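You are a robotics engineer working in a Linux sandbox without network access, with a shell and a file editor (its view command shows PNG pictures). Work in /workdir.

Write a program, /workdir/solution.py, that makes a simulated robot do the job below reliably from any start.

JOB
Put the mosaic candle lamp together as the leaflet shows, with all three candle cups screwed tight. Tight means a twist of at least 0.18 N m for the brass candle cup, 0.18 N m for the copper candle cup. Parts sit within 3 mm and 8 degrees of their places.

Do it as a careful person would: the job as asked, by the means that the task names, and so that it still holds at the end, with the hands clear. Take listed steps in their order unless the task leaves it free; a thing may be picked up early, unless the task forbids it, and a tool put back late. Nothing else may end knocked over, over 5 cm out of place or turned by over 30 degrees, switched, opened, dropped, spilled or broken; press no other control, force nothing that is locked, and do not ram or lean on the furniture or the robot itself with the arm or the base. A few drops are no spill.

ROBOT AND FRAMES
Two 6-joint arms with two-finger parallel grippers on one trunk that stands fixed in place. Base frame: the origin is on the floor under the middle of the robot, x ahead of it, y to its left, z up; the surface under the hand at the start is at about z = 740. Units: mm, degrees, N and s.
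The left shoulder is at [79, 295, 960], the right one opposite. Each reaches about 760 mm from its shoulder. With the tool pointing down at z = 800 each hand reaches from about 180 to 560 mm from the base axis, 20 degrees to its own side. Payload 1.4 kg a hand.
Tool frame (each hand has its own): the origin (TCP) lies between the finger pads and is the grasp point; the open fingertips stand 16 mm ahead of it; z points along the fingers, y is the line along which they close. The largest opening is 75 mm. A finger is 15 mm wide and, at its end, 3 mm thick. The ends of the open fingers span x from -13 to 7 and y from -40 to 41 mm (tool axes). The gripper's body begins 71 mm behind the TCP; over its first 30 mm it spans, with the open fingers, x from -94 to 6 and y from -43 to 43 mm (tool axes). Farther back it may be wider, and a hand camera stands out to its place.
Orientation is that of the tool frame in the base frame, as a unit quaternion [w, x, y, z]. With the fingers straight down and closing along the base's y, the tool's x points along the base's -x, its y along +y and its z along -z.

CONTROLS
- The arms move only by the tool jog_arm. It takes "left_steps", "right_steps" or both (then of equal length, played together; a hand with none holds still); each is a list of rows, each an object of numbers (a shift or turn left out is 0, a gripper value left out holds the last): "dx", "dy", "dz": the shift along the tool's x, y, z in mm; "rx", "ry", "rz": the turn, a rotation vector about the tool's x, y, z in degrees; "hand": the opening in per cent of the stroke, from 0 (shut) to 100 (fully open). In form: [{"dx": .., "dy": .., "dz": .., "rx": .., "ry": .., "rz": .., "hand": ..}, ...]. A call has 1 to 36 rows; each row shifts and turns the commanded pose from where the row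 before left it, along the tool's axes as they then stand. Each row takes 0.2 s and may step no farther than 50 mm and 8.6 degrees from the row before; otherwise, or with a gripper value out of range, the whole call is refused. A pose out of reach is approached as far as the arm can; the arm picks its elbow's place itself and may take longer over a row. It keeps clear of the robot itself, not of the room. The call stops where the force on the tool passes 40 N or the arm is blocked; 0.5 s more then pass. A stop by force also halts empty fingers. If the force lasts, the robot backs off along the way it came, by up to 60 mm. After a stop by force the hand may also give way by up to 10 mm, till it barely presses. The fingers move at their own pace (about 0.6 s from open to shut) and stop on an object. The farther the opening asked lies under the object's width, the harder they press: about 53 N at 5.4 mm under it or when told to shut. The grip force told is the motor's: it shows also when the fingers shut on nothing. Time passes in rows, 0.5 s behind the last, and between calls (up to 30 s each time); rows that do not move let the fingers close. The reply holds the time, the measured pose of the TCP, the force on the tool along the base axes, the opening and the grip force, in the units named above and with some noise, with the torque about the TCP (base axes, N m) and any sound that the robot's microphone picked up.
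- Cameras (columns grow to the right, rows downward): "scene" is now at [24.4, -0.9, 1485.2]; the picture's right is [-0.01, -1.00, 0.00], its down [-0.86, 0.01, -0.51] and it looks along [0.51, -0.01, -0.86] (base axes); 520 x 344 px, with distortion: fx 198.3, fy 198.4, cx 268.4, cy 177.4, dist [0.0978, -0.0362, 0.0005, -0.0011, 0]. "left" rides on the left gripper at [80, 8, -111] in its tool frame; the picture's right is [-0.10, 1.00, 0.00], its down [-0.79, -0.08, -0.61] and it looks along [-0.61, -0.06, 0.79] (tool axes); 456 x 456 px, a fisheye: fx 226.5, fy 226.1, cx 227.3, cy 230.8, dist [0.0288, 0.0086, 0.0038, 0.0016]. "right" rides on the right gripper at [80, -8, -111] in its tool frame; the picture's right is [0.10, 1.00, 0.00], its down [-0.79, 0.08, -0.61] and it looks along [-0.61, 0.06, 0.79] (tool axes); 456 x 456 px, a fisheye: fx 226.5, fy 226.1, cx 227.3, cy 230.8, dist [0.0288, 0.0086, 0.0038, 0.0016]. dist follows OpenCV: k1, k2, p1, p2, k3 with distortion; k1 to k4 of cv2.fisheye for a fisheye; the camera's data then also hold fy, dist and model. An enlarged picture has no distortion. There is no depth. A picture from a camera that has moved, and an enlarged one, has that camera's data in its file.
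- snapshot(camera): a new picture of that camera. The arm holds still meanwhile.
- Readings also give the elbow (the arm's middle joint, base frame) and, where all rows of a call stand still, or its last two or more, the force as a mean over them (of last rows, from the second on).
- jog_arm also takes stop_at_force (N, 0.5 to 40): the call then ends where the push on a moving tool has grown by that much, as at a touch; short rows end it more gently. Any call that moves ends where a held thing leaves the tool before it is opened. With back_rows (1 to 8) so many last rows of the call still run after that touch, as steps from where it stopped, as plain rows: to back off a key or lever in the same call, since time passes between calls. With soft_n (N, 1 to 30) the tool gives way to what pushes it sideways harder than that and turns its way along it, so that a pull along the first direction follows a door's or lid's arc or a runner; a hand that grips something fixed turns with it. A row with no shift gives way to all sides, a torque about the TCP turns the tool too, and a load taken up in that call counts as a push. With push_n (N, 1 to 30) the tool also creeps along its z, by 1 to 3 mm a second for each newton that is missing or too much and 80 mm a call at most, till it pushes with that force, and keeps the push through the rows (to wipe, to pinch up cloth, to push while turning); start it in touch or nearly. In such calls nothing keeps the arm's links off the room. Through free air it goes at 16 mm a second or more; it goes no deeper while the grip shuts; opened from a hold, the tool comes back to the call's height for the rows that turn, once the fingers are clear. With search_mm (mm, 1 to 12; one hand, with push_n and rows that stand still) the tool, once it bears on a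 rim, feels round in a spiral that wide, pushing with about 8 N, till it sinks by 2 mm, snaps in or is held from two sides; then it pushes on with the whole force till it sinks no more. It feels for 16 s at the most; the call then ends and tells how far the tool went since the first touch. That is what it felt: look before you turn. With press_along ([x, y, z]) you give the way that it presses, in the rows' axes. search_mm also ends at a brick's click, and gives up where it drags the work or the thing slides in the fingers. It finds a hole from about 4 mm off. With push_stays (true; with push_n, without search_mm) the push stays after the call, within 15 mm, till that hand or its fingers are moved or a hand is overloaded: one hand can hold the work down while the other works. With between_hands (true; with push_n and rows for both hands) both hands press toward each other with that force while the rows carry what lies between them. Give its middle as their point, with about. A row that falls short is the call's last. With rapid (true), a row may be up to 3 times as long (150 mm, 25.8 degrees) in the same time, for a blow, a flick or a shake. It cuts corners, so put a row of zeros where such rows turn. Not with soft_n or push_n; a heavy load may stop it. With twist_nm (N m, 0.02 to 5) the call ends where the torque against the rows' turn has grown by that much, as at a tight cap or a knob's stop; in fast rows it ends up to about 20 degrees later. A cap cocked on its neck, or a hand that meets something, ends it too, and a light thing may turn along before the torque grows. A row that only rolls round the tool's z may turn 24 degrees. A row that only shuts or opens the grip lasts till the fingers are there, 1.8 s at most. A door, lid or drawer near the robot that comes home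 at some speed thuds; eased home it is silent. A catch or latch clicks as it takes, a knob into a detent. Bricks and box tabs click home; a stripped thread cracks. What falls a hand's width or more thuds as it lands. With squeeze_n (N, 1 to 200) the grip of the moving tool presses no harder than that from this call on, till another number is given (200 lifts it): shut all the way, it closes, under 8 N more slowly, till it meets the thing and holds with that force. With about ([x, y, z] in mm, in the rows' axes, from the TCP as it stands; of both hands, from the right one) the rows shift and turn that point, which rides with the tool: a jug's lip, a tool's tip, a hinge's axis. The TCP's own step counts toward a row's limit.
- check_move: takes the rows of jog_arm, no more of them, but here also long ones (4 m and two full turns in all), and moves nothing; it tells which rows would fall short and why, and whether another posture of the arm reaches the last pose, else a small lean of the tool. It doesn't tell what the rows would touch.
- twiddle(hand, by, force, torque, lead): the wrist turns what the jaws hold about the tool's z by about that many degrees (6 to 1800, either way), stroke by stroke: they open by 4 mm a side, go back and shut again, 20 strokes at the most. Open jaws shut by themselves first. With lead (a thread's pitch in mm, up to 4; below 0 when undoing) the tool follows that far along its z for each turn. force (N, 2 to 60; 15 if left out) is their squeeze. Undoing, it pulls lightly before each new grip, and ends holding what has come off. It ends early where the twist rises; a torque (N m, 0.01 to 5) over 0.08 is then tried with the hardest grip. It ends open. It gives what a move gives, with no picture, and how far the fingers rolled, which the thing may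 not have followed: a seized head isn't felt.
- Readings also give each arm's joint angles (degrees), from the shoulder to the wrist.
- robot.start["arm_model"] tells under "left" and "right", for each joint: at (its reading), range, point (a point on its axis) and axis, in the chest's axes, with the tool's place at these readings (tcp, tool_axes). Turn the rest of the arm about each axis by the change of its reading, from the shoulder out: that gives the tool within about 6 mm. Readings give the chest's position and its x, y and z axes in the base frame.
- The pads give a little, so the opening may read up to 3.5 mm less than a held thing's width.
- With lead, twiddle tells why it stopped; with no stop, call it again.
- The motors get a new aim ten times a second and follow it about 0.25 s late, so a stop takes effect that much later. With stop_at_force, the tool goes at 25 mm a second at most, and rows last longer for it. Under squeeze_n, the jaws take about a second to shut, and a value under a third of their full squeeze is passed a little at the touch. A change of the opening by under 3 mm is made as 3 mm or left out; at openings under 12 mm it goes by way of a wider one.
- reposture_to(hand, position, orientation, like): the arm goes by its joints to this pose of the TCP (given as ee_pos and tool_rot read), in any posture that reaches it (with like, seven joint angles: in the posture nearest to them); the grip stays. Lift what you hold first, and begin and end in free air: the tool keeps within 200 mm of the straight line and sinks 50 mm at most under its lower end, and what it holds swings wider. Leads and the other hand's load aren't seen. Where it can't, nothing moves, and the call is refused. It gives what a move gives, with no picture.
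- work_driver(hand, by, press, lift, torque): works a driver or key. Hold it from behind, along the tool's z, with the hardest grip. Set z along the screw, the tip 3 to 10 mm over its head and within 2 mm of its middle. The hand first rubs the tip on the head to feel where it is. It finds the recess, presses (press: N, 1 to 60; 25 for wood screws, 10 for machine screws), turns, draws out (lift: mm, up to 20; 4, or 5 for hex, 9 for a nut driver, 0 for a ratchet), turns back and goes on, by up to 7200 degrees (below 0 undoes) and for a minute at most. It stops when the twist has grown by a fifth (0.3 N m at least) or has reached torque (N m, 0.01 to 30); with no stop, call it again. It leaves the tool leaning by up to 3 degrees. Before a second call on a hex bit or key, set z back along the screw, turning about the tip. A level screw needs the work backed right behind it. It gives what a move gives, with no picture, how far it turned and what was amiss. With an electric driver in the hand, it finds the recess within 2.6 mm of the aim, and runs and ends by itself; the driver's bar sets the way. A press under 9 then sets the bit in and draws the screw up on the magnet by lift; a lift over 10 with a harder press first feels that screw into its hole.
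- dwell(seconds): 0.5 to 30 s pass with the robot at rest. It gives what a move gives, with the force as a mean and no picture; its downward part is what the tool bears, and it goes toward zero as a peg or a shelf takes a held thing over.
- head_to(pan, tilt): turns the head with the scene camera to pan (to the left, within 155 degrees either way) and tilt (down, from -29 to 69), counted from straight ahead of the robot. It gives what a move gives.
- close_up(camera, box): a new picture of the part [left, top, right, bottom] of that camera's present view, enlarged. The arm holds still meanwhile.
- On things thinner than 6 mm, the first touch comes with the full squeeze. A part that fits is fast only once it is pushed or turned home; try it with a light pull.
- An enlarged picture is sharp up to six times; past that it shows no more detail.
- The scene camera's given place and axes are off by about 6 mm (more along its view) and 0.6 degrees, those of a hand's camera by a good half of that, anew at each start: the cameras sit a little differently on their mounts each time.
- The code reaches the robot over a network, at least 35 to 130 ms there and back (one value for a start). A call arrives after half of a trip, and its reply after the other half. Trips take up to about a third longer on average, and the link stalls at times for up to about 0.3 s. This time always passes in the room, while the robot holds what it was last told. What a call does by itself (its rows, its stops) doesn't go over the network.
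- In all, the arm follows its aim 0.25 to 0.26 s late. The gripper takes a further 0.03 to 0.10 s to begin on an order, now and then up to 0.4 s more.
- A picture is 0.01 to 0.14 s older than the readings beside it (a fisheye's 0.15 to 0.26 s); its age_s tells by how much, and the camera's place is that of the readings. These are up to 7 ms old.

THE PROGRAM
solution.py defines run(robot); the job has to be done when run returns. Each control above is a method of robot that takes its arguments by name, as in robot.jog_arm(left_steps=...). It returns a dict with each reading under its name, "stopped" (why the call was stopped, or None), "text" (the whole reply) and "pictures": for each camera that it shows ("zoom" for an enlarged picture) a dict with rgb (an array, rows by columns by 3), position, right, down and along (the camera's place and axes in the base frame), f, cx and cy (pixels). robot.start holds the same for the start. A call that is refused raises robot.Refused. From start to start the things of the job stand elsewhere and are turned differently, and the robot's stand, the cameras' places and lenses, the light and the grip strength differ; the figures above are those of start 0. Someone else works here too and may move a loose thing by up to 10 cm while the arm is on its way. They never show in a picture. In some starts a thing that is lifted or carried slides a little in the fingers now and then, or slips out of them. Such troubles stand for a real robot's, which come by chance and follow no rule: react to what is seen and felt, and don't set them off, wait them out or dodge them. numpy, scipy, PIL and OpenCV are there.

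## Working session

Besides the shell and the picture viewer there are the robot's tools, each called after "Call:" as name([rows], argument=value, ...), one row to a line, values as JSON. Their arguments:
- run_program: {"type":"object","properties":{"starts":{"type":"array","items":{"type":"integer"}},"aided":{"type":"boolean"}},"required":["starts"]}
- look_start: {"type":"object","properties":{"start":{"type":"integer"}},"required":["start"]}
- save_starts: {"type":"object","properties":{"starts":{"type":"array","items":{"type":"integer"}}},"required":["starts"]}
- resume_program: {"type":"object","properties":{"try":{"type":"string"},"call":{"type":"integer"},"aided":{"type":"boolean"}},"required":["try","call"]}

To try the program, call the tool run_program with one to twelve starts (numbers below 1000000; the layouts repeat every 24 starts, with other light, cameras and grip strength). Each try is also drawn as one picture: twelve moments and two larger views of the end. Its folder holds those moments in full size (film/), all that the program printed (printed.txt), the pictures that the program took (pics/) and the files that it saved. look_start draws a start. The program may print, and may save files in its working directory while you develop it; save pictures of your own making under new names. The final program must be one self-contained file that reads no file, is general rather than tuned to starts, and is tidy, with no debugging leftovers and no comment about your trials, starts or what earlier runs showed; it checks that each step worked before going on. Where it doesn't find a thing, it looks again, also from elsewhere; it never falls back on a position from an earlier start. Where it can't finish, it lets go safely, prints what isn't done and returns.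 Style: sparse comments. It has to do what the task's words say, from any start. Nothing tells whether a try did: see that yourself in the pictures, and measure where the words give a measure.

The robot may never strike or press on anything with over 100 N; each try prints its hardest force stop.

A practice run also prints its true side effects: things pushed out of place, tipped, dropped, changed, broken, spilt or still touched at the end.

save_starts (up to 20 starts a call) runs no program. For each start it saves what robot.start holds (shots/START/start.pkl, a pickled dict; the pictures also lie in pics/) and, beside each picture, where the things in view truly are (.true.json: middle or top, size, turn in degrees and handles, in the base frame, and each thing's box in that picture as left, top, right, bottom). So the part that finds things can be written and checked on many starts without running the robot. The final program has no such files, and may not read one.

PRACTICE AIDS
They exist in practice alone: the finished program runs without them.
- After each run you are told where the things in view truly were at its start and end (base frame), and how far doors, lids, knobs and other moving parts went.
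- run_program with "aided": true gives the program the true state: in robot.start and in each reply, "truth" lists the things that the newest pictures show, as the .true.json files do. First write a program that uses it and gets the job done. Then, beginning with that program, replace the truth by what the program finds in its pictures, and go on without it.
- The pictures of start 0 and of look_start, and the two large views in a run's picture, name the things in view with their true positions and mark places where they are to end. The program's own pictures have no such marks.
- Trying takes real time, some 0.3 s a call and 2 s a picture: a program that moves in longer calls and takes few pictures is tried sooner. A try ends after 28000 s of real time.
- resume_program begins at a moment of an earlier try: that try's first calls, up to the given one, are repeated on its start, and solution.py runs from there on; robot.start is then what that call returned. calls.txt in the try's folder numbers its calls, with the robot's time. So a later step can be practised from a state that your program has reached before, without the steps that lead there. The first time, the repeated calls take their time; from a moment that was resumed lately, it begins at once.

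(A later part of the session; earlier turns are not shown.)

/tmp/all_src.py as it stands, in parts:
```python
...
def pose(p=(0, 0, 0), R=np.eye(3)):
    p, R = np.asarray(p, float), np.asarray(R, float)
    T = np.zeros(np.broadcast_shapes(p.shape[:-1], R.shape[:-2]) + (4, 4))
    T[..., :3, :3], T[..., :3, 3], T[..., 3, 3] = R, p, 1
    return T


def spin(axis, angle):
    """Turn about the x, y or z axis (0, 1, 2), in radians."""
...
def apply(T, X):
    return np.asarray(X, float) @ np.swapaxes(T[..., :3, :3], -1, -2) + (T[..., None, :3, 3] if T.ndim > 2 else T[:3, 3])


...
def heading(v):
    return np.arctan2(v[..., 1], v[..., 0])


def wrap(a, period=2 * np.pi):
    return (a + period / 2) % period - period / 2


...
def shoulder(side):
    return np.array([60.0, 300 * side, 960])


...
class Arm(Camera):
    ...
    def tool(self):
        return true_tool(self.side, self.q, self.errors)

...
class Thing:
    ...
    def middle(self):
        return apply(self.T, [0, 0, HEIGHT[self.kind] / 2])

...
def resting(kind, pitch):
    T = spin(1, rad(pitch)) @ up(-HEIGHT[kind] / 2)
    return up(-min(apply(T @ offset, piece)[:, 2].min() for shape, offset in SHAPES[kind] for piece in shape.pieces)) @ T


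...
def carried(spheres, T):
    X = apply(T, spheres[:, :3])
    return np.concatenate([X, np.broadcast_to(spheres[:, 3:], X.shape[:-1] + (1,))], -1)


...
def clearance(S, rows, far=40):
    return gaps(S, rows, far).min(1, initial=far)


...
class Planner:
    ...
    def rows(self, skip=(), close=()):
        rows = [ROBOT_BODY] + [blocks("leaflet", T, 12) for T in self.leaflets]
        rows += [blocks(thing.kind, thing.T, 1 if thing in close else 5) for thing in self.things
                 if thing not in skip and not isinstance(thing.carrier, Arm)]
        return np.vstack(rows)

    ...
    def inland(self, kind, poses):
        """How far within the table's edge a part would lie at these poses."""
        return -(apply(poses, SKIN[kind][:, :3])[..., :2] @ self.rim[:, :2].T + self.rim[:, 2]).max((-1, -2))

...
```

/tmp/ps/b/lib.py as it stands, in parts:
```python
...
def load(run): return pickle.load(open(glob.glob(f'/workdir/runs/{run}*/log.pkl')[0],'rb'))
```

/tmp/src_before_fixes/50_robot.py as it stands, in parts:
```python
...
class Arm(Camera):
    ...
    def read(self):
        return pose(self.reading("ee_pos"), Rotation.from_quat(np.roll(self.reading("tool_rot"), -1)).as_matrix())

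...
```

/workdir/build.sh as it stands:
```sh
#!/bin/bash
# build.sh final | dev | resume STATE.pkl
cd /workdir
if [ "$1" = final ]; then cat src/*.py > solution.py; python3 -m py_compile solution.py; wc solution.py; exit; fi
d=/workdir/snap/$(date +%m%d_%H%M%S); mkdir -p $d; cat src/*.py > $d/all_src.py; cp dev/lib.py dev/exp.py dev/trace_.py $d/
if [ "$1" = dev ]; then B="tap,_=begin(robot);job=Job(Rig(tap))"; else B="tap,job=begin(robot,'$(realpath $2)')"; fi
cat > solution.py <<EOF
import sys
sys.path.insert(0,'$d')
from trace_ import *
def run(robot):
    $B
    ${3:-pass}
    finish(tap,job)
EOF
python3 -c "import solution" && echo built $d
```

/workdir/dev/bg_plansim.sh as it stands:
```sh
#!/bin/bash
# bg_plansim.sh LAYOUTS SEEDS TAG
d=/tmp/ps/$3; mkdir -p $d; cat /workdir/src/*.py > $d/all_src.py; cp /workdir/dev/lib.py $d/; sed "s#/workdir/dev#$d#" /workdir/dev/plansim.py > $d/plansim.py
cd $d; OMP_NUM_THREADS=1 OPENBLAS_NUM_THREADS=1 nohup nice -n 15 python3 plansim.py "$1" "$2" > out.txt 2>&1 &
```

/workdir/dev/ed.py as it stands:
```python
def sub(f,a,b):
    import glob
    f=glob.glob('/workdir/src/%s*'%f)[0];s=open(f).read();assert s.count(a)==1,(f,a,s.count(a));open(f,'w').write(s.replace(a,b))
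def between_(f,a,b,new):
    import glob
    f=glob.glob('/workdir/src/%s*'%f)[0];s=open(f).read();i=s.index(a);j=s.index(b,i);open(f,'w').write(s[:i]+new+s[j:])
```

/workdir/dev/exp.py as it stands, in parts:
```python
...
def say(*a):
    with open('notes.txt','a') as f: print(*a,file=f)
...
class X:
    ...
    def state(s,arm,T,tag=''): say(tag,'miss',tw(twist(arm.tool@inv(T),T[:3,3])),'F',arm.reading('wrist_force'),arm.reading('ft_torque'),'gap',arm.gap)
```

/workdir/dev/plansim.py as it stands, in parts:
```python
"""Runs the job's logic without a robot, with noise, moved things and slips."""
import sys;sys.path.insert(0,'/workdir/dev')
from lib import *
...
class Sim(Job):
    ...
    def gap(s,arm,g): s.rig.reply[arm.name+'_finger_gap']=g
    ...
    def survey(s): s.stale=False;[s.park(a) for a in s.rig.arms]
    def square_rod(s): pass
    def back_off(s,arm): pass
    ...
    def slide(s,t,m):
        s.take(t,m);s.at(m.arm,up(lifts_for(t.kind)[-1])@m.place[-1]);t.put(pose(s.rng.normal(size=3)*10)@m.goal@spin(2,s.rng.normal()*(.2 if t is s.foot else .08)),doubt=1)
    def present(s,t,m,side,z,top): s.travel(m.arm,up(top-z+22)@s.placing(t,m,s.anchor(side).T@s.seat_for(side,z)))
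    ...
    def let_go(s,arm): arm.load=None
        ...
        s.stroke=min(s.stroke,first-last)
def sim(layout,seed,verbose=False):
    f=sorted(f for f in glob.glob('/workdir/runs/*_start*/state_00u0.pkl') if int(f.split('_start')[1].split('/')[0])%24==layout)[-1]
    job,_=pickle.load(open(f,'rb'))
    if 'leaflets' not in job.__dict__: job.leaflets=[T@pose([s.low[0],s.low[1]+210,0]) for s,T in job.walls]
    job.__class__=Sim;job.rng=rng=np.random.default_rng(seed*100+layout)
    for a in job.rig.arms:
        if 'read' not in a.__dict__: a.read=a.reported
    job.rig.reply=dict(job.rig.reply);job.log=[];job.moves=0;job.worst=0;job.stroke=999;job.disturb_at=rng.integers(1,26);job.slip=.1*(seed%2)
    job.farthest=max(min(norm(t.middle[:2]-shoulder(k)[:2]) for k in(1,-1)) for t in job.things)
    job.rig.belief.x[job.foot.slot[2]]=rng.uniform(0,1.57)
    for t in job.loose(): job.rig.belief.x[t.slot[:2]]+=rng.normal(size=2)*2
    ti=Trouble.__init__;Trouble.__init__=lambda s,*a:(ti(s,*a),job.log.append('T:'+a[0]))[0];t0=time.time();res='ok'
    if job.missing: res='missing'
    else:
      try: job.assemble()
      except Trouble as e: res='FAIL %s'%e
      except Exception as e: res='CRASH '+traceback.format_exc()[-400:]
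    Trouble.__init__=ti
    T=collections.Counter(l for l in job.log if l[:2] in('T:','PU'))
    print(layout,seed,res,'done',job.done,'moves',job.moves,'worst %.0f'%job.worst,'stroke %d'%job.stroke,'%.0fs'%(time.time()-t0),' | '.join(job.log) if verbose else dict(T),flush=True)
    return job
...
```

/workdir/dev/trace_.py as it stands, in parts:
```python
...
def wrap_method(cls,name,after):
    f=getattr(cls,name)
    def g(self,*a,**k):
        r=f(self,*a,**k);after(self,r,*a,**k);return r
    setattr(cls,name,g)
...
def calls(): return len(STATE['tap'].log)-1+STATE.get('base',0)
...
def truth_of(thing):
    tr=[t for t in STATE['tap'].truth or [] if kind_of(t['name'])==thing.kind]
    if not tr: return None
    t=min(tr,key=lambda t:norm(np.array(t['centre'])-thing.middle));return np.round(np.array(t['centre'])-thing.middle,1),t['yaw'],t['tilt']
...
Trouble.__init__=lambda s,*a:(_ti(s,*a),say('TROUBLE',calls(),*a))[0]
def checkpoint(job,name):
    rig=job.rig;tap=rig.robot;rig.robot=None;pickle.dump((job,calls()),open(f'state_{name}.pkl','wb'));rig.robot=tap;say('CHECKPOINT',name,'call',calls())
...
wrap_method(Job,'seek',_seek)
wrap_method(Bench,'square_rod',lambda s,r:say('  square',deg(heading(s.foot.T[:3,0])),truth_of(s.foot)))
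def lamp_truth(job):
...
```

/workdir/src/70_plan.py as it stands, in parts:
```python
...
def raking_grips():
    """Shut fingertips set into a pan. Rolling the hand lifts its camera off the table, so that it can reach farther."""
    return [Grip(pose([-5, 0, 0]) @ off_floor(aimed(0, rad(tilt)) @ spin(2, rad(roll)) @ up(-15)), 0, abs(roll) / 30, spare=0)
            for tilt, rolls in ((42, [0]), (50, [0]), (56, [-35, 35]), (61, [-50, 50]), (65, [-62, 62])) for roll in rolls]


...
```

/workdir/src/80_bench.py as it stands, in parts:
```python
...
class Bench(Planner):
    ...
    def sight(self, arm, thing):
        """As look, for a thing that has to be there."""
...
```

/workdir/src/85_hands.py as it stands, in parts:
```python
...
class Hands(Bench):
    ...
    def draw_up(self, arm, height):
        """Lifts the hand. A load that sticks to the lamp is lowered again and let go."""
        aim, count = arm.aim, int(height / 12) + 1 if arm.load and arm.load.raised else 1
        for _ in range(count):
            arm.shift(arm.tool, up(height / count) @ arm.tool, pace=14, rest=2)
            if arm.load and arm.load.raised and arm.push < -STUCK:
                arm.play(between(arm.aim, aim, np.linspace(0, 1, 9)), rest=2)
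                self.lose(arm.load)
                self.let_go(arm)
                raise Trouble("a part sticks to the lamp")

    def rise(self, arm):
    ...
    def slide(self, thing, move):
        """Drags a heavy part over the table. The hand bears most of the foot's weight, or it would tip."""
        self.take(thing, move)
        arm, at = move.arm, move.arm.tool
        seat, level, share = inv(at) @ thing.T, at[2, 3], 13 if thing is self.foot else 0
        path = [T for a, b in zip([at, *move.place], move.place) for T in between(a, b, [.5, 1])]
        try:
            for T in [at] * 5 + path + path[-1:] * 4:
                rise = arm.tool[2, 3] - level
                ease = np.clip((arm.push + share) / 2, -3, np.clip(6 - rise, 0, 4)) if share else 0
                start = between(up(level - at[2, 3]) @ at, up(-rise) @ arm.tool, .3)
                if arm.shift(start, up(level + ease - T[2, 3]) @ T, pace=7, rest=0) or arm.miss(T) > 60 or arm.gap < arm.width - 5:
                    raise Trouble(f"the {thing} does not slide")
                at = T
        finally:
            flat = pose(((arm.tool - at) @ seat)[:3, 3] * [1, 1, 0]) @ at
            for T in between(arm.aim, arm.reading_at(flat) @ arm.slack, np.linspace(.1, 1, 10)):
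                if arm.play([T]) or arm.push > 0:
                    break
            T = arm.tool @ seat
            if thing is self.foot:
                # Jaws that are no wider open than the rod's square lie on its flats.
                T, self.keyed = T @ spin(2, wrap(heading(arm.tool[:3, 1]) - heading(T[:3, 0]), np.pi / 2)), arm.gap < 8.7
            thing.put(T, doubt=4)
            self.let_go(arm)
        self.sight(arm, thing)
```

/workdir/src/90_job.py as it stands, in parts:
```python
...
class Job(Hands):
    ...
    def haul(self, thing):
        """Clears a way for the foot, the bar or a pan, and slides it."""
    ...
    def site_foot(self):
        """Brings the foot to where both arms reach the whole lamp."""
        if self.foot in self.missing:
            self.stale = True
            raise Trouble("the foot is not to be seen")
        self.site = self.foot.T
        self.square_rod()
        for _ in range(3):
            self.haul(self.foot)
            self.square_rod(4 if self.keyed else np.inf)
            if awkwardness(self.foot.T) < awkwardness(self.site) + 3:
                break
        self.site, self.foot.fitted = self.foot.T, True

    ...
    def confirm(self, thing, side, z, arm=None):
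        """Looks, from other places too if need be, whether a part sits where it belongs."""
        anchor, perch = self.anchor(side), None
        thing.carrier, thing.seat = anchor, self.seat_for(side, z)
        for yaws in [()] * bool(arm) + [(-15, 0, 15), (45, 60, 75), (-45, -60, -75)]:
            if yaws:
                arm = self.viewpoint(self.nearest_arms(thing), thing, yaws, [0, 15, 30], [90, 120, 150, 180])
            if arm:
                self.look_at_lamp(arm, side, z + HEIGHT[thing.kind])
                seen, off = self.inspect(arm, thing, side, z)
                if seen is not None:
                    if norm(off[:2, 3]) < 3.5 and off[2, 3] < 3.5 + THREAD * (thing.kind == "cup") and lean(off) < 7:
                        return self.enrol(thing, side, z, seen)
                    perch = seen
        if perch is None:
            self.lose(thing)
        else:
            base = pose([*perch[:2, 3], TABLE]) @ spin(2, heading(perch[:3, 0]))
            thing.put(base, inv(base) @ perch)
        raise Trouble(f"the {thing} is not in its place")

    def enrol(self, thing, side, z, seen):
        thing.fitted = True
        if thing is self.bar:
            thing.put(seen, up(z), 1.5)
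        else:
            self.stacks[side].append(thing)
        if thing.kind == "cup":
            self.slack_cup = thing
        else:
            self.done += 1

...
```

```bash
cd /workdir && cat > /tmp/e.py <<'EOF'
import sys;sys.path.insert(0,'/workdir/dev')
from ed import *
between_('85','            T = arm.tool @ seat\n','            self.let_go(arm)\n        self.sight(arm, thing)','''            T, gap = arm.tool @ seat, arm.gap
            if thing is self.foot:
                T = T @ spin(2, wrap(heading(arm.tool[:3, 1]) - heading(T[:3, 0]), np.pi / 2))
            thing.put(T, doubt=4)
''')
sub('85','''            self.let_go(arm)
        self.sight(arm, thing)''','''            self.let_go(arm)
        self.sight(arm, thing)
        return gap''')
sub('85','''"""Drags a heavy part over the table. The hand bears most of the foot's weight, or it would tip."""''','''"""Drags a part over the table, and gives the jaws' gap. The hand bears most of the foot's weight, or it would tip."""''')
sub('85',"if share else 0\n","if share else -np.clip(rise - 1, 0, 2) * (arm.push < 3)\n")
sub('90','''            self.haul(self.foot)
            self.square_rod(4 if self.keyed else np.inf)
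''','''            on_flats = self.haul(self.foot) < 8.7
            self.square_rod(4 if on_flats else np.inf)
''')
sub('70',"@ up(-15)), 0, abs(roll)","@ up(-15), 4), 0, abs(roll)")
sub('90','''            thing.put(base, inv(base) @ perch)
''','''            thing.put(base, inv(base) @ perch)
            thing.bound_for = side, z
''')
sub('90','''    def enrol(self, thing, side, z, seen):
        thing.fitted = True
''','''    def enrol(self, thing, side, z, seen):
        thing.fitted, thing.bound_for = True, None
''')
s=open('/workdir/dev/plansim.py').read()
a=s.index('def sim(layout');b=s.index('    job.__class__=Sim')
s=s[:a]+'''def state(layout):
    f=sorted(f for f in glob.glob('/workdir/runs/*_start*/state_00u0.pkl') if int(f.split('_start')[1].split('/')[0])%24==layout)[-1]
    job,_=pickle.load(open(f,'rb'))
    if 'leaflets' not in job.__dict__: job.leaflets=[T@pose([s.low[0],s.low[1]+210,0]) for s,T in job.walls]
    if 'rim' not in job.__dict__:
        i,j=np.nonzero(job.top);job.rim=ConvexHull(np.c_[950-i,760-j][::7]).equations
        if layout==23:
            job.leaflets=[pose([862,-181,740])@spin(2,rad(-48.5))]
            for t in job.missing: t.put(pose([189,-209,740]));job.things.append(t)
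            job.missing=[]
    return job
def invent(job,rng,turned):
    """A new layout: each part near where a part of its kind stands in some known layout."""
    if not os.path.exists('/tmp/pool.pkl'):
        pool=collections.defaultdict(list)
        for k in range(23):
            j=state(k);pool['leaflet'].append(j.leaflets[0])
            for t in j.things: pool[t.kind].append((t.middle[:2],heading(t.T[:3,0])))
        pickle.dump(pool,open('/tmp/pool.pkl','wb'))
    pool=pickle.load(open('/tmp/pool.pkl','rb'))
    M=spin(2,rad(turned))@pose([rng.uniform(50,90)*bool(turned),rng.uniform(-40,40)*bool(turned),0])
    job.leaflets=[M@pool['leaflet'][rng.integers(23)]];X=apply(M,[[x,y,0] for x in(100,900) for y in(-620,660)])[:,:2]
    G=np.array([a+(b-a)*t for a in X for b in X for t in np.linspace(0,1,200)]);job.rim=ConvexHull(G[G[:,0]>188]).equations
    things,job.things=job.things,[]
    for t in sorted(things,key=lambda t:-EXTENT[t.kind][1][0]):
        for _ in range(3000):
            xy,yaw=pool[t.kind][rng.integers(len(pool[t.kind]))];xy=apply(M,[*(xy+rng.normal(size=2)*(35+_/20)),0])[:2]
            t.put(pose([*xy,TABLE])@spin(2,rad(turned)+yaw+rng.normal()*.2 if t.kind=='bar' else rng.uniform(0,6.28)),resting(t.kind,PITCHES[t.kind][0]),1)
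            if clearance(carried(SKIN[t.kind],t.T[None]),job.rows())[0]>17 and xy[0]>(172 if turned else 228) and min(norm(xy-shoulder(k)[:2]) for k in(1,-1))<738 and job.inland(t.kind,t.T)>(-30 if turned else 0): break
        job.things.append(t)
def sim(layout,seed,verbose=False):
    job=state(layout%23 if layout>23 else layout)
    if layout>23: invent(job,np.random.default_rng(layout),0 if layout<1000 else 45 if layout%2 else -45)
'''+s[b:]
s=s.replace("def square_rod(s): pass","def square_rod(s,*a): pass").replace("(.2 if t is s.foot else .08)),doubt=1)","(.2 if t is s.foot else .08)),doubt=1);return 8")
open('/workdir/dev/plansim.py','w').write(s)
s=open('/workdir/dev/trace_.py').read()
s=s.replace("lambda s,r:say('  square'","lambda s,r,*a:say('  square',calls(),a")
s=s.replace("def checkpoint(","wrap_method(Job,'key_bar',lambda s,r,*a:say('  KEYED',calls(),r[1],deg(heading(s.foot.T[:3,0])),truth_of(s.foot)))\ndef checkpoint(")
open('/workdir/dev/trace_.py','w').write(s)
EOF
python3 /tmp/e.py; export OMP_NUM_THREADS=1 OPENBLAS_NUM_THREADS=1; python3 dev/plansim.py "[18]" "[0]" v > /tmp/o1.txt 2>&1 & python3 dev/plansim.py "[23]" "[0]" v; wait; cat /tmp/o1.txt
```

```text
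23 0 ok done 16 moves 28 worst 29 stroke 228 71s T:moved painted ball>[ 377. -194.] | ball@376,-193:r -75/-14>-130/-14@240,-460 w50 15 | foot@484,-256~:r 57/66>102/66@309,-30 w8 6 | bell@272,-209!:r -49/-21>-65/-21 w43 10 | ball@238,-463!:r -129/-19>-65/-19 w50 10 | bar@672,6:l -42/53>-30/53@360,-240 w32 21 | bar@362,-242!:r -30/-4>-55/-4 w32 11 | column@640,-342:r -20/42>10/42@420,140 w28 22 | column@417,136!:l 40/15>-55/15 w28 10 | pan@725,76~:l -81/42>-81/42@668,95 w0 7 | pan@677,96:l -20/48>-100/48@400,100 w59 19 | pan@399,98!:l 59/0>-105/0 w59 10 | pan@603,-171!:r 19/30>84/30 w59 11 | pan@449,35!:l -19/15>-55/15 w59 10 | cup@240,-289:l -91/44>80/-43@420,140 w27 19 | cup@417,132!:l 70/0>44/0 w28 11 | screw 232 | cup@645,-343:r -19/52>106/52@424,123 w27 29 | cup@399,144:l -73/44>70/-43@460,-80 w27 20 | cup@459,-80!:r 129/0>134/0 w28 12 | screw 228 | cup@179,-561:r -104/-1>-46/-1@391,-292 w27 29 | cup@375,-270:r -46/44>-140/-43@240,-460 w27 21 | cup@234,-458!:r -120/0>-65/0 w28 13 | screw 228 | candle@188,-205!:r -10/-14>174/-14 w18 11 | candle@434,-716!:r -50/30>-15/30 w18 11 | candle@347,-453!:r -70/30>54/30 w18 11 | shade@493,-493!:r -50/30>64/30 w60 10 | shade@328,-535!:r -20/15>34/15 w60 10 | shade@326,-382!:r -90/30>44/30 w60 10
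18 0 ok done 16 moves 24 worst 31 stroke 228 61s foot@381,-9~:r 64/66>94/66@290,0 w8 4 | bell@528,-85!:r 130/-21>-54/-21 w43 11 | ball@406,461!:l 119/-14>-164/-14 w50 10 | bar@541,296!:l -109/0>-64/0 w32 13 | column@547,52!:l -29/30>-74/30 w28 11 | pan@273,343!:l 39/0>-114/0 w59 9 | pan@679,97:l 19/53>-59/53@480,-120 w59 21 | pan@478,-117!:r 119/0>135/0 w59 10 | pan@328,224!:l -90/15>-44/15 w59 10 | cup@390,-193:r -43/-31>100/57@400,200 w27 22 | cup@399,199!:l -50/0>-144/0 w28 11 | screw 232 | cup@264,-280:r 43/2>-64/2@272,-264 w27 27 | cup@284,-286:r -64/-32>70/55@400,-200 w27 19 | cup@395,-199!:r -40/0>135/0 w28 11 | screw 228 | cup@635,26:l -7/53>28/53@468,225 w34 31 | cup@455,240:l -58/44>90/-43@400,200 w27 20 | cup@397,199!:l 9/0>-164/0 w28 12 | screw 228 | candle@485,129!:l -40/15>-14/15 w18 10 | candle@520,-226!:r 40/15>55/15 w18 10 | candle@420,107!:l -90/15>-54/15 w18 11 | shade@616,-93!:r 30/42>95/42 w60 11 | shade@461,-421!:r 30/15>35/15 w60 10 | T:moved red shade>[ 650. -282.] | shade@650,-281!:r 39/53>15/53 w60 12
```

```bash
cd /workdir && ./build.sh dev && dev/bg_plansim.sh "list(range(100,130))+list(range(1000,1008))" "[0]" a
```

```text
built /workdir/snap/1227_130602
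```

Call:
run_program(starts=[23,42,20,47], aided=true)

```text
start 23: the program ran to its end; ended at 2625 s after 1488 calls; force stops 0; side effects: none; picture: runs/035_start23/film.png
truly, at the start (base frame, mm): lamp foot middle [487.0, -252.0, 826.0], turned -130.0 degrees; brass bell middle [278.0, -206.0, 753.0], turned -159.0 degrees; painted ball middle [384.0, -119.0, 762.0], turned 148.0 degrees; arm bar middle [677.0, 10.0, 752.0], turned -43.0 degrees; brass column middle [642.0, -333.0, 762.0], turned 131.0 degrees; short candle middle [436.0, -708.0, 761.0], turned 21.0 degrees; blue mosaic shade middle [498.0, -488.0, 780.0], turned -29.0 degrees; drip pan middle [603.0, -170.0, 746.0], turned -120.0 degrees; short candle middle [189.0, -209.0, 761.0], turned 93.0 degrees; blue mosaic shade middle [334.0, -533.0, 780.0], turned 77.0 degrees; drip pan middle [451.0, 36.0, 746.0], turned -13.0 degrees; short candle middle [354.0, -447.0, 761.0], turned -168.0 degrees; red mosaic shade middle [331.0, -374.0, 780.0], turned 76.0 degrees; brass candle cup middle [174.0, -469.0, 754.0], turned 147.0 degrees; brass candle cup middle [247.0, -287.0, 754.0], turned -88.0 degrees; copper candle cup middle [186.0, -563.0, 754.0], turned -103.0 degrees
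truly, at the end (base frame, mm): lamp foot middle [311.0, -28.0, 826.0], turned -176.0 degrees; brass bell middle [312.0, -28.0, 785.0], turned -178.0 degrees; painted ball middle [311.0, -27.0, 820.0], turned -33.0 degrees; arm bar middle [311.0, -28.0, 854.0], turned 89.0 degrees; drip pan middle [313.0, 67.0, 860.0], turned 6.0 degrees; short candle middle [436.0, -708.0, 761.0], turned 21.0 degrees; blue mosaic shade middle [498.0, -488.0, 780.0], turned -29.0 degrees; drip pan middle [308.0, -122.0, 861.0], turned -51.0 degrees; short candle middle [189.0, -209.0, 761.0], turned 93.0 degrees; blue mosaic shade middle [334.0, -533.0, 780.0], turned 77.0 degrees; drip pan middle [311.0, -28.0, 905.0], turned -34.0 degrees; short candle middle [354.0, -447.0, 761.0], turned -168.0 degrees; red mosaic shade middle [331.0, -374.0, 780.0], turned 76.0 degrees; brass candle cup middle [174.0, -469.0, 754.0], turned 147.0 degrees; brass candle cup middle [313.0, 67.0, 875.0], turned 42.0 degrees; copper candle cup middle [186.0, -563.0, 754.0], turned -103.0 degrees

start 42: the program ran to its end; ended at 1796 s after 1217 calls; force stops 0; side effects: none; picture: runs/035_start42/film.png
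truly, at the start (base frame, mm): lamp foot middle [382.0, -8.0, 826.0], turned -101.0 degrees; brass bell middle [529.0, -83.0, 753.0], turned -80.0 degrees; painted ball middle [405.0, 461.0, 762.0], turned -101.0 degrees; arm bar middle [542.0, 297.0, 752.0], turned -109.0 degrees; brass column middle [547.0, 55.0, 762.0], turned -174.0 degrees; drip pan middle [274.0, 342.0, 746.0], turned -91.0 degrees; short candle middle [416.0, 107.0, 761.0], turned -147.0 degrees; blue mosaic shade middle [616.0, -90.0, 780.0], turned -58.0 degrees; drip pan middle [326.0, 225.0, 746.0], turned 169.0 degrees; short candle middle [485.0, 130.0, 761.0], turned 17.0 degrees; blue mosaic shade middle [464.0, -419.0, 780.0], turned 26.0 degrees; drip pan middle [678.0, 100.0, 746.0], turned -174.0 degrees; short candle middle [518.0, -229.0, 761.0], turned -88.0 degrees; red mosaic shade middle [700.0, -194.0, 780.0], turned 55.0 degrees; brass candle cup middle [264.0, -279.0, 754.0], turned -136.0 degrees; brass candle cup middle [393.0, -193.0, 754.0], turned 135.0 degrees
truly, at the end (base frame, mm): lamp foot middle [291.0, -1.0, 826.0], turned -86.0 degrees; brass bell middle [291.0, 0.0, 785.0], turned 99.0 degrees; painted ball middle [291.0, -1.0, 820.0], turned 31.0 degrees; arm bar middle [291.0, -1.0, 854.0], turned -86.0 degrees; brass column middle [291.0, -1.0, 876.0], turned 159.0 degrees; drip pan middle [286.0, 94.0, 860.0], turned 113.0 degrees; short candle middle [291.0, -1.0, 940.0], turned -132.0 degrees; blue mosaic shade middle [286.0, 95.0, 898.0], turned -104.0 degrees; drip pan middle [291.0, -1.0, 905.0], turned -167.0 degrees; short candle middle [286.0, 94.0, 895.0], turned 69.0 degrees; blue mosaic shade middle [298.0, -94.0, 898.0], turned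 99.0 degrees; drip pan middle [298.0, -95.0, 860.0], turned -91.0 degrees; short candle middle [298.0, -96.0, 895.0], turned -75.0 degrees; red mosaic shade middle [292.0, 0.0, 943.0], turned 149.0 degrees; brass candle cup middle [297.0, -96.0, 875.0], turned -64.0 degrees; brass candle cup middle [285.0, 94.0, 875.0], turned -22.0 degrees

start 20: the program ran to its end; ended at 1946 s after 1353 calls; force stops 0; side effects: none; picture: runs/035_start20/film.png
truly, at the start (base frame, mm): lamp foot middle [733.0, -63.0, 826.0], turned -25.0 degrees; brass bell middle [507.0, 45.0, 753.0], turned 39.0 degrees; painted ball middle [415.0, 74.0, 762.0], turned 93.0 degrees; arm bar middle [471.0, 244.0, 752.0], turned 106.0 degrees; brass column middle [565.0, 332.0, 762.0], turned -87.0 degrees; drip pan middle [233.0, 188.0, 746.0], turned -59.0 degrees; short candle middle [325.0, -17.0, 761.0], turned 22.0 degrees; blue mosaic shade middle [538.0, -112.0, 780.0], turned 2.0 degrees; drip pan middle [397.0, 444.0, 746.0], turned 63.0 degrees; short candle middle [368.0, -252.0, 761.0], turned 118.0 degrees; blue mosaic shade middle [467.0, -226.0, 780.0], turned 65.0 degrees; drip pan middle [563.0, 457.0, 746.0], turned 60.0 degrees; short candle middle [605.0, 2.0, 761.0], turned 71.0 degrees; red mosaic shade middle [308.0, -179.0, 780.0], turned 130.0 degrees; brass candle cup middle [597.0, -217.0, 754.0], turned 50.0 degrees; brass candle cup middle [370.0, 17.0, 754.0], turned -3.0 degrees
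truly, at the end (base frame, mm): lamp foot middle [309.0, -34.0, 826.0], turned -10.0 degrees; brass bell middle [309.0, -34.0, 785.0], turned 64.0 degrees; painted ball middle [310.0, -33.0, 820.0], turned -58.0 degrees; arm bar middle [309.0, -34.0, 854.0], turned 77.0 degrees; brass column middle [309.0, -33.0, 876.0], turned 141.0 degrees; drip pan middle [288.0, -126.0, 860.0], turned 115.0 degrees; short candle middle [288.0, -126.0, 895.0], turned 41.0 degrees; blue mosaic shade middle [289.0, -125.0, 898.0], turned 0.0 degrees; drip pan middle [308.0, -33.0, 905.0], turned -49.0 degrees; short candle middle [308.0, -33.0, 940.0], turned 177.0 degrees; blue mosaic shade middle [329.0, 61.0, 898.0], turned 132.0 degrees; drip pan middle [329.0, 60.0, 860.0], turned 48.0 degrees; short candle middle [330.0, 59.0, 895.0], turned 29.0 degrees; red mosaic shade middle [309.0, -32.0, 943.0], turned -73.0 degrees; brass candle cup middle [288.0, -126.0, 875.0], turned 124.0 degrees

start 47: the program ran to its end; ended at 3305 s after 1933 calls; force stops 0; side effects: none; picture: runs/035_start47/film.png
truly, at the start (base frame, mm): lamp foot middle [487.0, -252.0, 826.0], turned -130.0 degrees; brass bell middle [278.0, -206.0, 753.0], turned -159.0 degrees; painted ball middle [384.0, -119.0, 762.0], turned 148.0 degrees; arm bar middle [677.0, 10.0, 752.0], turned -43.0 degrees; brass column middle [643.0, -333.0, 762.0], turned 131.0 degrees; drip pan middle [724.0, 81.0, 746.0], turned -77.0 degrees; short candle middle [436.0, -708.0, 761.0], turned 21.0 degrees; blue mosaic shade middle [498.0, -488.0, 780.0], turned -29.0 degrees; drip pan middle [603.0, -170.0, 746.0], turned -120.0 degrees; short candle middle [189.0, -209.0, 761.0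], turned 93.0 degrees; blue mosaic shade middle [334.0, -533.0, 780.0], turned 77.0 degrees; drip pan middle [451.0, 36.0, 746.0], turned -13.0 degrees; short candle middle [354.0, -447.0, 761.0], turned -167.0 degrees; red mosaic shade middle [331.0, -374.0, 780.0], turned 76.0 degrees; brass candle cup middle [174.0, -469.0, 754.0], turned 147.0 degrees; brass candle cup middle [247.0, -287.0, 754.0], turned -88.0 degrees
truly, at the end (base frame, mm): lamp foot middle [306.0, -29.0, 826.0], turned -179.0 degrees; brass bell middle [306.0, -28.0, 785.0], turned 24.0 degrees; painted ball middle [306.0, -28.0, 820.0], turned -45.0 degrees; arm bar middle [306.0, -29.0, 854.0], turned -88.0 degrees; brass column middle [306.0, -29.0, 876.0], turned 121.0 degrees; drip pan middle [301.0, 66.0, 860.0], turned -90.0 degrees; short candle middle [310.0, -124.0, 895.0], turned 106.0 degrees; blue mosaic shade middle [302.0, 67.0, 898.0], turned 53.0 degrees; drip pan middle [310.0, -124.0, 860.0], turned -69.0 degrees; short candle middle [302.0, 66.0, 895.0], turned -76.0 degrees; blue mosaic shade middle [310.0, -123.0, 898.0], turned -169.0 degrees; drip pan middle [306.0, -29.0, 905.0], turned -28.0 degrees; short candle middle [306.0, -29.0, 940.0], turned -124.0 degrees; red mosaic shade middle [306.0, -29.0, 943.0], turned 49.0 degrees; brass candle cup middle [310.0, -124.0, 875.0], turned 36.0 degrees; brass candle cup middle [302.0, 66.0, 875.0], turned 52.0 degrees
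```

```bash
cd /workdir; for r in runs/035_*; do echo $r; grep -E "TROUBLE|CRASH|GAVE|DONE|STOP|SURVEY|square|KEYED|TIMES" $r/notes.txt | grep -v "it sank and" | cut -c1-150 | uniq -c -f2; done; cat /tmp/ps/a/out.txt | cut -c1-220
```

```text
runs/035_start20
      1 SURVEY 11 17 missing []
      1   square 54 () -26.03972565380169 (array([-5.4, -0.8, -0.2]), -25.0, 0)
      1   square 294 (4,) -12.062291265398324 (array([-2.1,  1.1, -0.2]), -10.0, 0)
      1    STOP 307 jog_arm stopped in row 6 (left hand): the held thing left the tool; the commanded pose is now the measured one
      1 TROUBLE 307 the brass bell has slipped
      1 SURVEY 317 17 missing []
      1 TROUBLE 384 the painted ball is not where it was
      1 SURVEY 396 17 missing []
      1 DONE
      1 TIMES total 2881 cpu 215 {'jog_arm': (963, 2229), 'head_to': (3, 3), 'dwell': (3, 3), 'snapshot': (40, 49), 'close_up': (344, 320)}
runs/035_start23
      1 SURVEY 22 17 missing []
      1 TROUBLE 61 the brass foot is not where it was
      1 SURVEY 71 17 missing []
      1   square 74 () -40.78002731760321 (array([ 2.4,  3. , -0.2]), -130.0, 0)
      1   square 163 (4,) -85.80306424584792 (array([ 3.1,  0.4, -0.2]), -176.0, 0)
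      1 TROUBLE 238 something has been moved
      1 SURVEY 249 17 missing []
      1    STOP 321 jog_arm stopped in row 6 (left hand): the held thing left the tool; the commanded pose is now the measured one
      1 TROUBLE 321 the brass bar has slipped
      1 SURVEY 331 17 missing []
      1 TROUBLE 901 the brass cup is not where it was
      1 SURVEY 941 16 missing ['brass cup']
      1 TROUBLE 941 no brass cup is to be seen
      1 SURVEY 980 16 missing ['brass cup']
      1 TROUBLE 980 no brass cup is to be seen
      1 SURVEY 1019 16 missing ['brass cup']
      1 TROUBLE 1019 no brass cup is to be seen
      1 SURVEY 1058 16 missing ['brass cup']
      1 TROUBLE 1058 no brass cup is to be seen
      1 SURVEY 1097 16 missing ['brass cup']
      1 TROUBLE 1097 no brass cup is to be seen
      1 SURVEY 1136 16 missing ['brass cup']
      1 TROUBLE 1136 no brass cup is to be seen
      1 SURVEY 1175 16 missing ['brass cup']
      1 TROUBLE 1175 no brass cup is to be seen
      1 SURVEY 1214 16 missing ['brass cup']
      1 TROUBLE 1214 no brass cup is to be seen
      1 SURVEY 1253 16 missing ['brass cup']
      1 TROUBLE 1253 no brass cup is to be seen
      1 SURVEY 1292 16 missing ['brass cup']
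      1 TROUBLE 1292 no brass cup is to be seen
      1 SURVEY 1331 16 missing ['brass cup']
      1 TROUBLE 1331 no brass cup is to be seen
      1 SURVEY 1370 16 missing ['brass cup']
      1 TROUBLE 1370 no brass cup is to be seen
      1 SURVEY 1409 16 missing ['brass cup']
      1 TROUBLE 1409 no brass cup is to be seen
      1 SURVEY 1448 16 missing ['brass cup']
      1 TROUBLE 1448 no brass cup is to be seen
      1 SURVEY 1487 16 missing ['brass cup']
      2 TROUBLE 1487 no brass cup is to be seen
      1 TIMES total 3119 cpu 219 {'jog_arm': (950, 2357), 'head_to': (19, 18), 'dwell': (19, 15), 'snapshot': (195, 209), 'close_up': (305, 249)}
runs/035_start42
      1 SURVEY 11 17 missing []
      1   square 49 () -10.501332289527493 (array([ 0.5,  0.5, -0.2]), -101.0, 0)
      1   square 103 (4,) 4.510657304436422 (array([ 1.5,  0.5, -0.2]), -86.0, 0)
      1 DONE
      1 TIMES total 2682 cpu 181 {'jog_arm': (889, 2133), 'head_to': (1, 1), 'dwell': (1, 1), 'snapshot': (30, 35), 'close_up': (296, 276)}
runs/035_start47
      1 SURVEY 16 17 missing []
      1   square 55 () -40.71812748477476 (array([-4.2,  1.3, -0.2]), -130.0, 0)
      1   square 149 (4,) -87.62919378853515 (array([-2.5, -0.2, -0.2]), -179.0, 0)
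      1 TROUBLE 208 something has been moved
      1 SURVEY 219 17 missing []
      1 TROUBLE 813 the brass cup is not where it was
      1 SURVEY 853 16 missing ['brass cup']
      1 TROUBLE 853 no brass cup is to be seen
      1 SURVEY 892 16 missing ['brass cup']
      1 TROUBLE 892 no brass cup is to be seen
      1 SURVEY 931 16 missing ['brass cup']
      1 TROUBLE 931 no brass cup is to be seen
      1 SURVEY 970 16 missing ['brass cup']
      1 TROUBLE 970 no brass cup is to be seen
      1 SURVEY 1009 16 missing ['brass cup']
      1 TROUBLE 1009 no brass cup is to be seen
      1 SURVEY 1048 16 missing ['brass cup']
      1 TROUBLE 1048 no brass cup is to be seen
      1 SURVEY 1087 16 missing ['brass cup']
      1 TROUBLE 1087 no brass cup is to be seen
      1 SURVEY 1126 16 missing ['brass cup']
      1 TROUBLE 1126 no brass cup is to be seen
      1 SURVEY 1165 16 missing ['brass cup']
      1 TROUBLE 1165 no brass cup is to be seen
      1 SURVEY 1204 16 missing ['brass cup']
      1 TROUBLE 1204 no brass cup is to be seen
      1 SURVEY 1243 16 missing ['brass cup']
      1 TROUBLE 1243 no brass cup is to be seen
      1 SURVEY 1282 16 missing ['brass cup']
      1 TROUBLE 1282 no brass cup is to be seen
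      1 SURVEY 1303 17 missing []
      1 DONE
      1 TIMES total 4509 cpu 294 {'jog_arm': (1309, 3552), 'head_to': (15, 12), 'dwell': (15, 11), 'snapshot': (178, 197), 'close_up': (416, 382)}
100 0 ok done 16 moves 28 worst 29 stroke 228 82s {'T:moved copper cup>[ 334. -399.]': 1}
101 0 ok done 16 moves 27 worst 27 stroke 228 100s {'T:moved brass pan>[474. 414.]': 1}
102 0 ok done 16 moves 26 worst 33 stroke 228 82s {'T:moved brass pan>[398.  18.]': 1}
103 0 ok done 16 moves 25 worst 29 stroke 228 79s {'T:no free way for the left arm': 3, 'T:moved brass cup>[ 461. -454.]': 1}
104 0 ok done 16 moves 25 worst 29 stroke 228 66s {'T:moved white candle>[ 387. -293.]': 1}
105 0 FAIL no way to slide the brass foot done 0 moves 0 worst 0 stroke 999 12s {'T:no way to slide the brass foot': 16}
106 0 ok done 16 moves 29 worst 33 stroke 228 101s {'T:moved brass cup>[292. 163.]': 1}
107 0 ok done 16 moves 24 worst 27 stroke 228 54s {'T:moved painted ball>[558. 285.]': 1}
108 0 ok done 16 moves 28 worst 29 stroke 228 100s {'T:moved red shade>[ 500. -116.]': 1}
109 0 ok done 16 moves 29 worst 30 stroke 228 92s {'T:moved brass pan>[537. 393.]': 1}
110 0 ok done 16 moves 30 worst 30 stroke 228 114s {'T:moved brass cup>[ 501. -160.]': 1}
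111 0 FAIL no way to move the copper cup done 9 moves 16 worst 31 stroke 232 61s {'T:moved brass cup>[ 422. -447.]': 1, 'T:no way to move the copper cup': 16}
112 0 ok done 16 moves 26 worst 23 stroke 228 100s {'T:moved copper cup>[330. -70.]': 1}
113 0 ok done 16 moves 25 worst 30 stroke 228 73s {'T:moved brass pan>[461.  89.]': 1}
114 0 ok done 16 moves 26 worst 28 stroke 228 81s {'T:moved painted ball>[564. 179.]': 1}
115 0 ok done 16 moves 26 worst 29 stroke 228 69s {'T:moved brass cup>[ 350. -414.]': 1}
116 0 ok done 16 moves 27 worst 30 stroke 228 83s {'T:moved brass bar>[580. 370.]': 1}
117 0 ok done 16 moves 27 worst 30 stroke 228 76s {'T:moved painted ball>[488. 113.]': 1}
118 0 ok done 16 moves 27 worst 34 stroke 96 85s {'T:moved brass pan>[594. 313.]': 1}
119 0 ok done 16 moves 25 worst 40 stroke 228 83s {'T:moved brass cup>[ 334. -238.]': 1}
120 0 ok done 16 moves 25 worst 30 stroke 228 70s {'T:moved brass pan>[677. 125.]': 1}
121 0 ok done 16 moves 26 worst 30 stroke 108 83s {'T:moved blue shade>[ 590. -169.]': 1}
122 0 ok done 16 moves 26 worst 37 stroke 228 79s {'T:moved white candle>[ 620. -339.]': 1}
123 0 ok done 16 moves 24 worst 27 stroke 228 66s {'T:moved white candle>[ 308. -112.]': 1}
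124 0 ok done 16 moves 28 worst 28 stroke 228 81s {'T:moved white candle>[ 429. -144.]': 1}
125 0 ok done 16 moves 23 worst 28 stroke 228 67s {'T:moved brass cup>[ 323. -391.]': 1}
126 0 FAIL no way to move the white candle done 10 moves 16 worst 21 stroke 228 40s {'T:moved brass pan>[300. 190.]': 1, 'T:no way to move the white candle': 16}
127 0 ok done 16 moves 25 worst 29 stroke 228 86s {'T:moved brass cup>[ 451. -391.]': 1}
128 0 ok done 16 moves 24 worst 30 stroke 228 63s {'T:moved white candle>[640.  53.]': 1}
129 0 ok done 16 moves 23 worst 27 stroke 232 55s {'T:moved brass cup>[ 458. -211.]': 1}
1000 0 ok done 16 moves 29 worst 28 stroke 228 79s {'T:moved brass bell>[ 330. -268.]': 1}
1001 0 ok done 16 moves 27 worst 36 stroke 228 73s {'T:moved white candle>[277. 208.]': 1}
1002 0 ok done 16 moves 27 worst 29 stroke 228 76s {'T:moved brass cup>[ 251. -557.]': 1}
1003 0 ok done 16 moves 26 worst 27 stroke 228 65s {'T:moved brass pan>[260. 658.]': 1}
1004 0 ok done 16 moves 24 worst 28 stroke 228 54s {'T:moved white candle>[ 389. -481.]': 1}
1005 0 ok done 16 moves 28 worst 19 stroke 228 40s {'T:moved brass bar>[ 436. -134.]': 1}
1006 0 ok done 16 moves 29 worst 28 stroke 228 71s {'T:moved brass pan>[712. -87.]': 1}
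1007 0 ok done 16 moves 21 worst 21 stroke 228 40s {}
```

```bash
cd /workdir; ls; wc -l src/*; cat build.sh; ls runs | tail -20
```

```text
__pycache__
build.sh
dev
pics
rod
runs
shots
snap
sol_v030.py
solution.py
src
start0
   143 src/10_base.py
   134 src/20_shapes.py
   198 src/30_vision.py
    54 src/40_belief.py
   205 src/50_robot.py
    96 src/60_things.py
   175 src/62_scan.py
   114 src/65_space.py
   357 src/70_plan.py
   191 src/80_bench.py
   166 src/85_hands.py
   354 src/90_job.py
  2187 total
#!/bin/bash
# build.sh final | dev | resume STATE.pkl
cd /workdir
if [ "$1" = final ]; then cat src/*.py > solution.py; python3 -m py_compile solution.py; wc solution.py; exit; fi
d=/workdir/snap/$(date +%m%d_%H%M%S); mkdir -p $d; cat src/*.py > $d/all_src.py; cp dev/lib.py dev/exp.py dev/trace_.py $d/
if [ "$1" = dev ]; then B="tap,_=begin(robot);job=Job(Rig(tap))"; else B="tap,job=begin(robot,'$(realpath $2)')"; fi
cat > solution.py <<EOF
import sys
sys.path.insert(0,'$d')
from trace_ import *
def run(robot):
    $B
    ${3:-pass}
    finish(tap,job)
EOF
python3 -c "import solution" && echo built $d
029_start27
029_start34
030_start20
030_start21
030_start22
030_start23
030_start42
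030_start58
031_start20
031_start21
031_start22
031_start23
031_start42
031_start5
031_start8
032_start23
035_start20
035_start23
035_start42
035_start47
```

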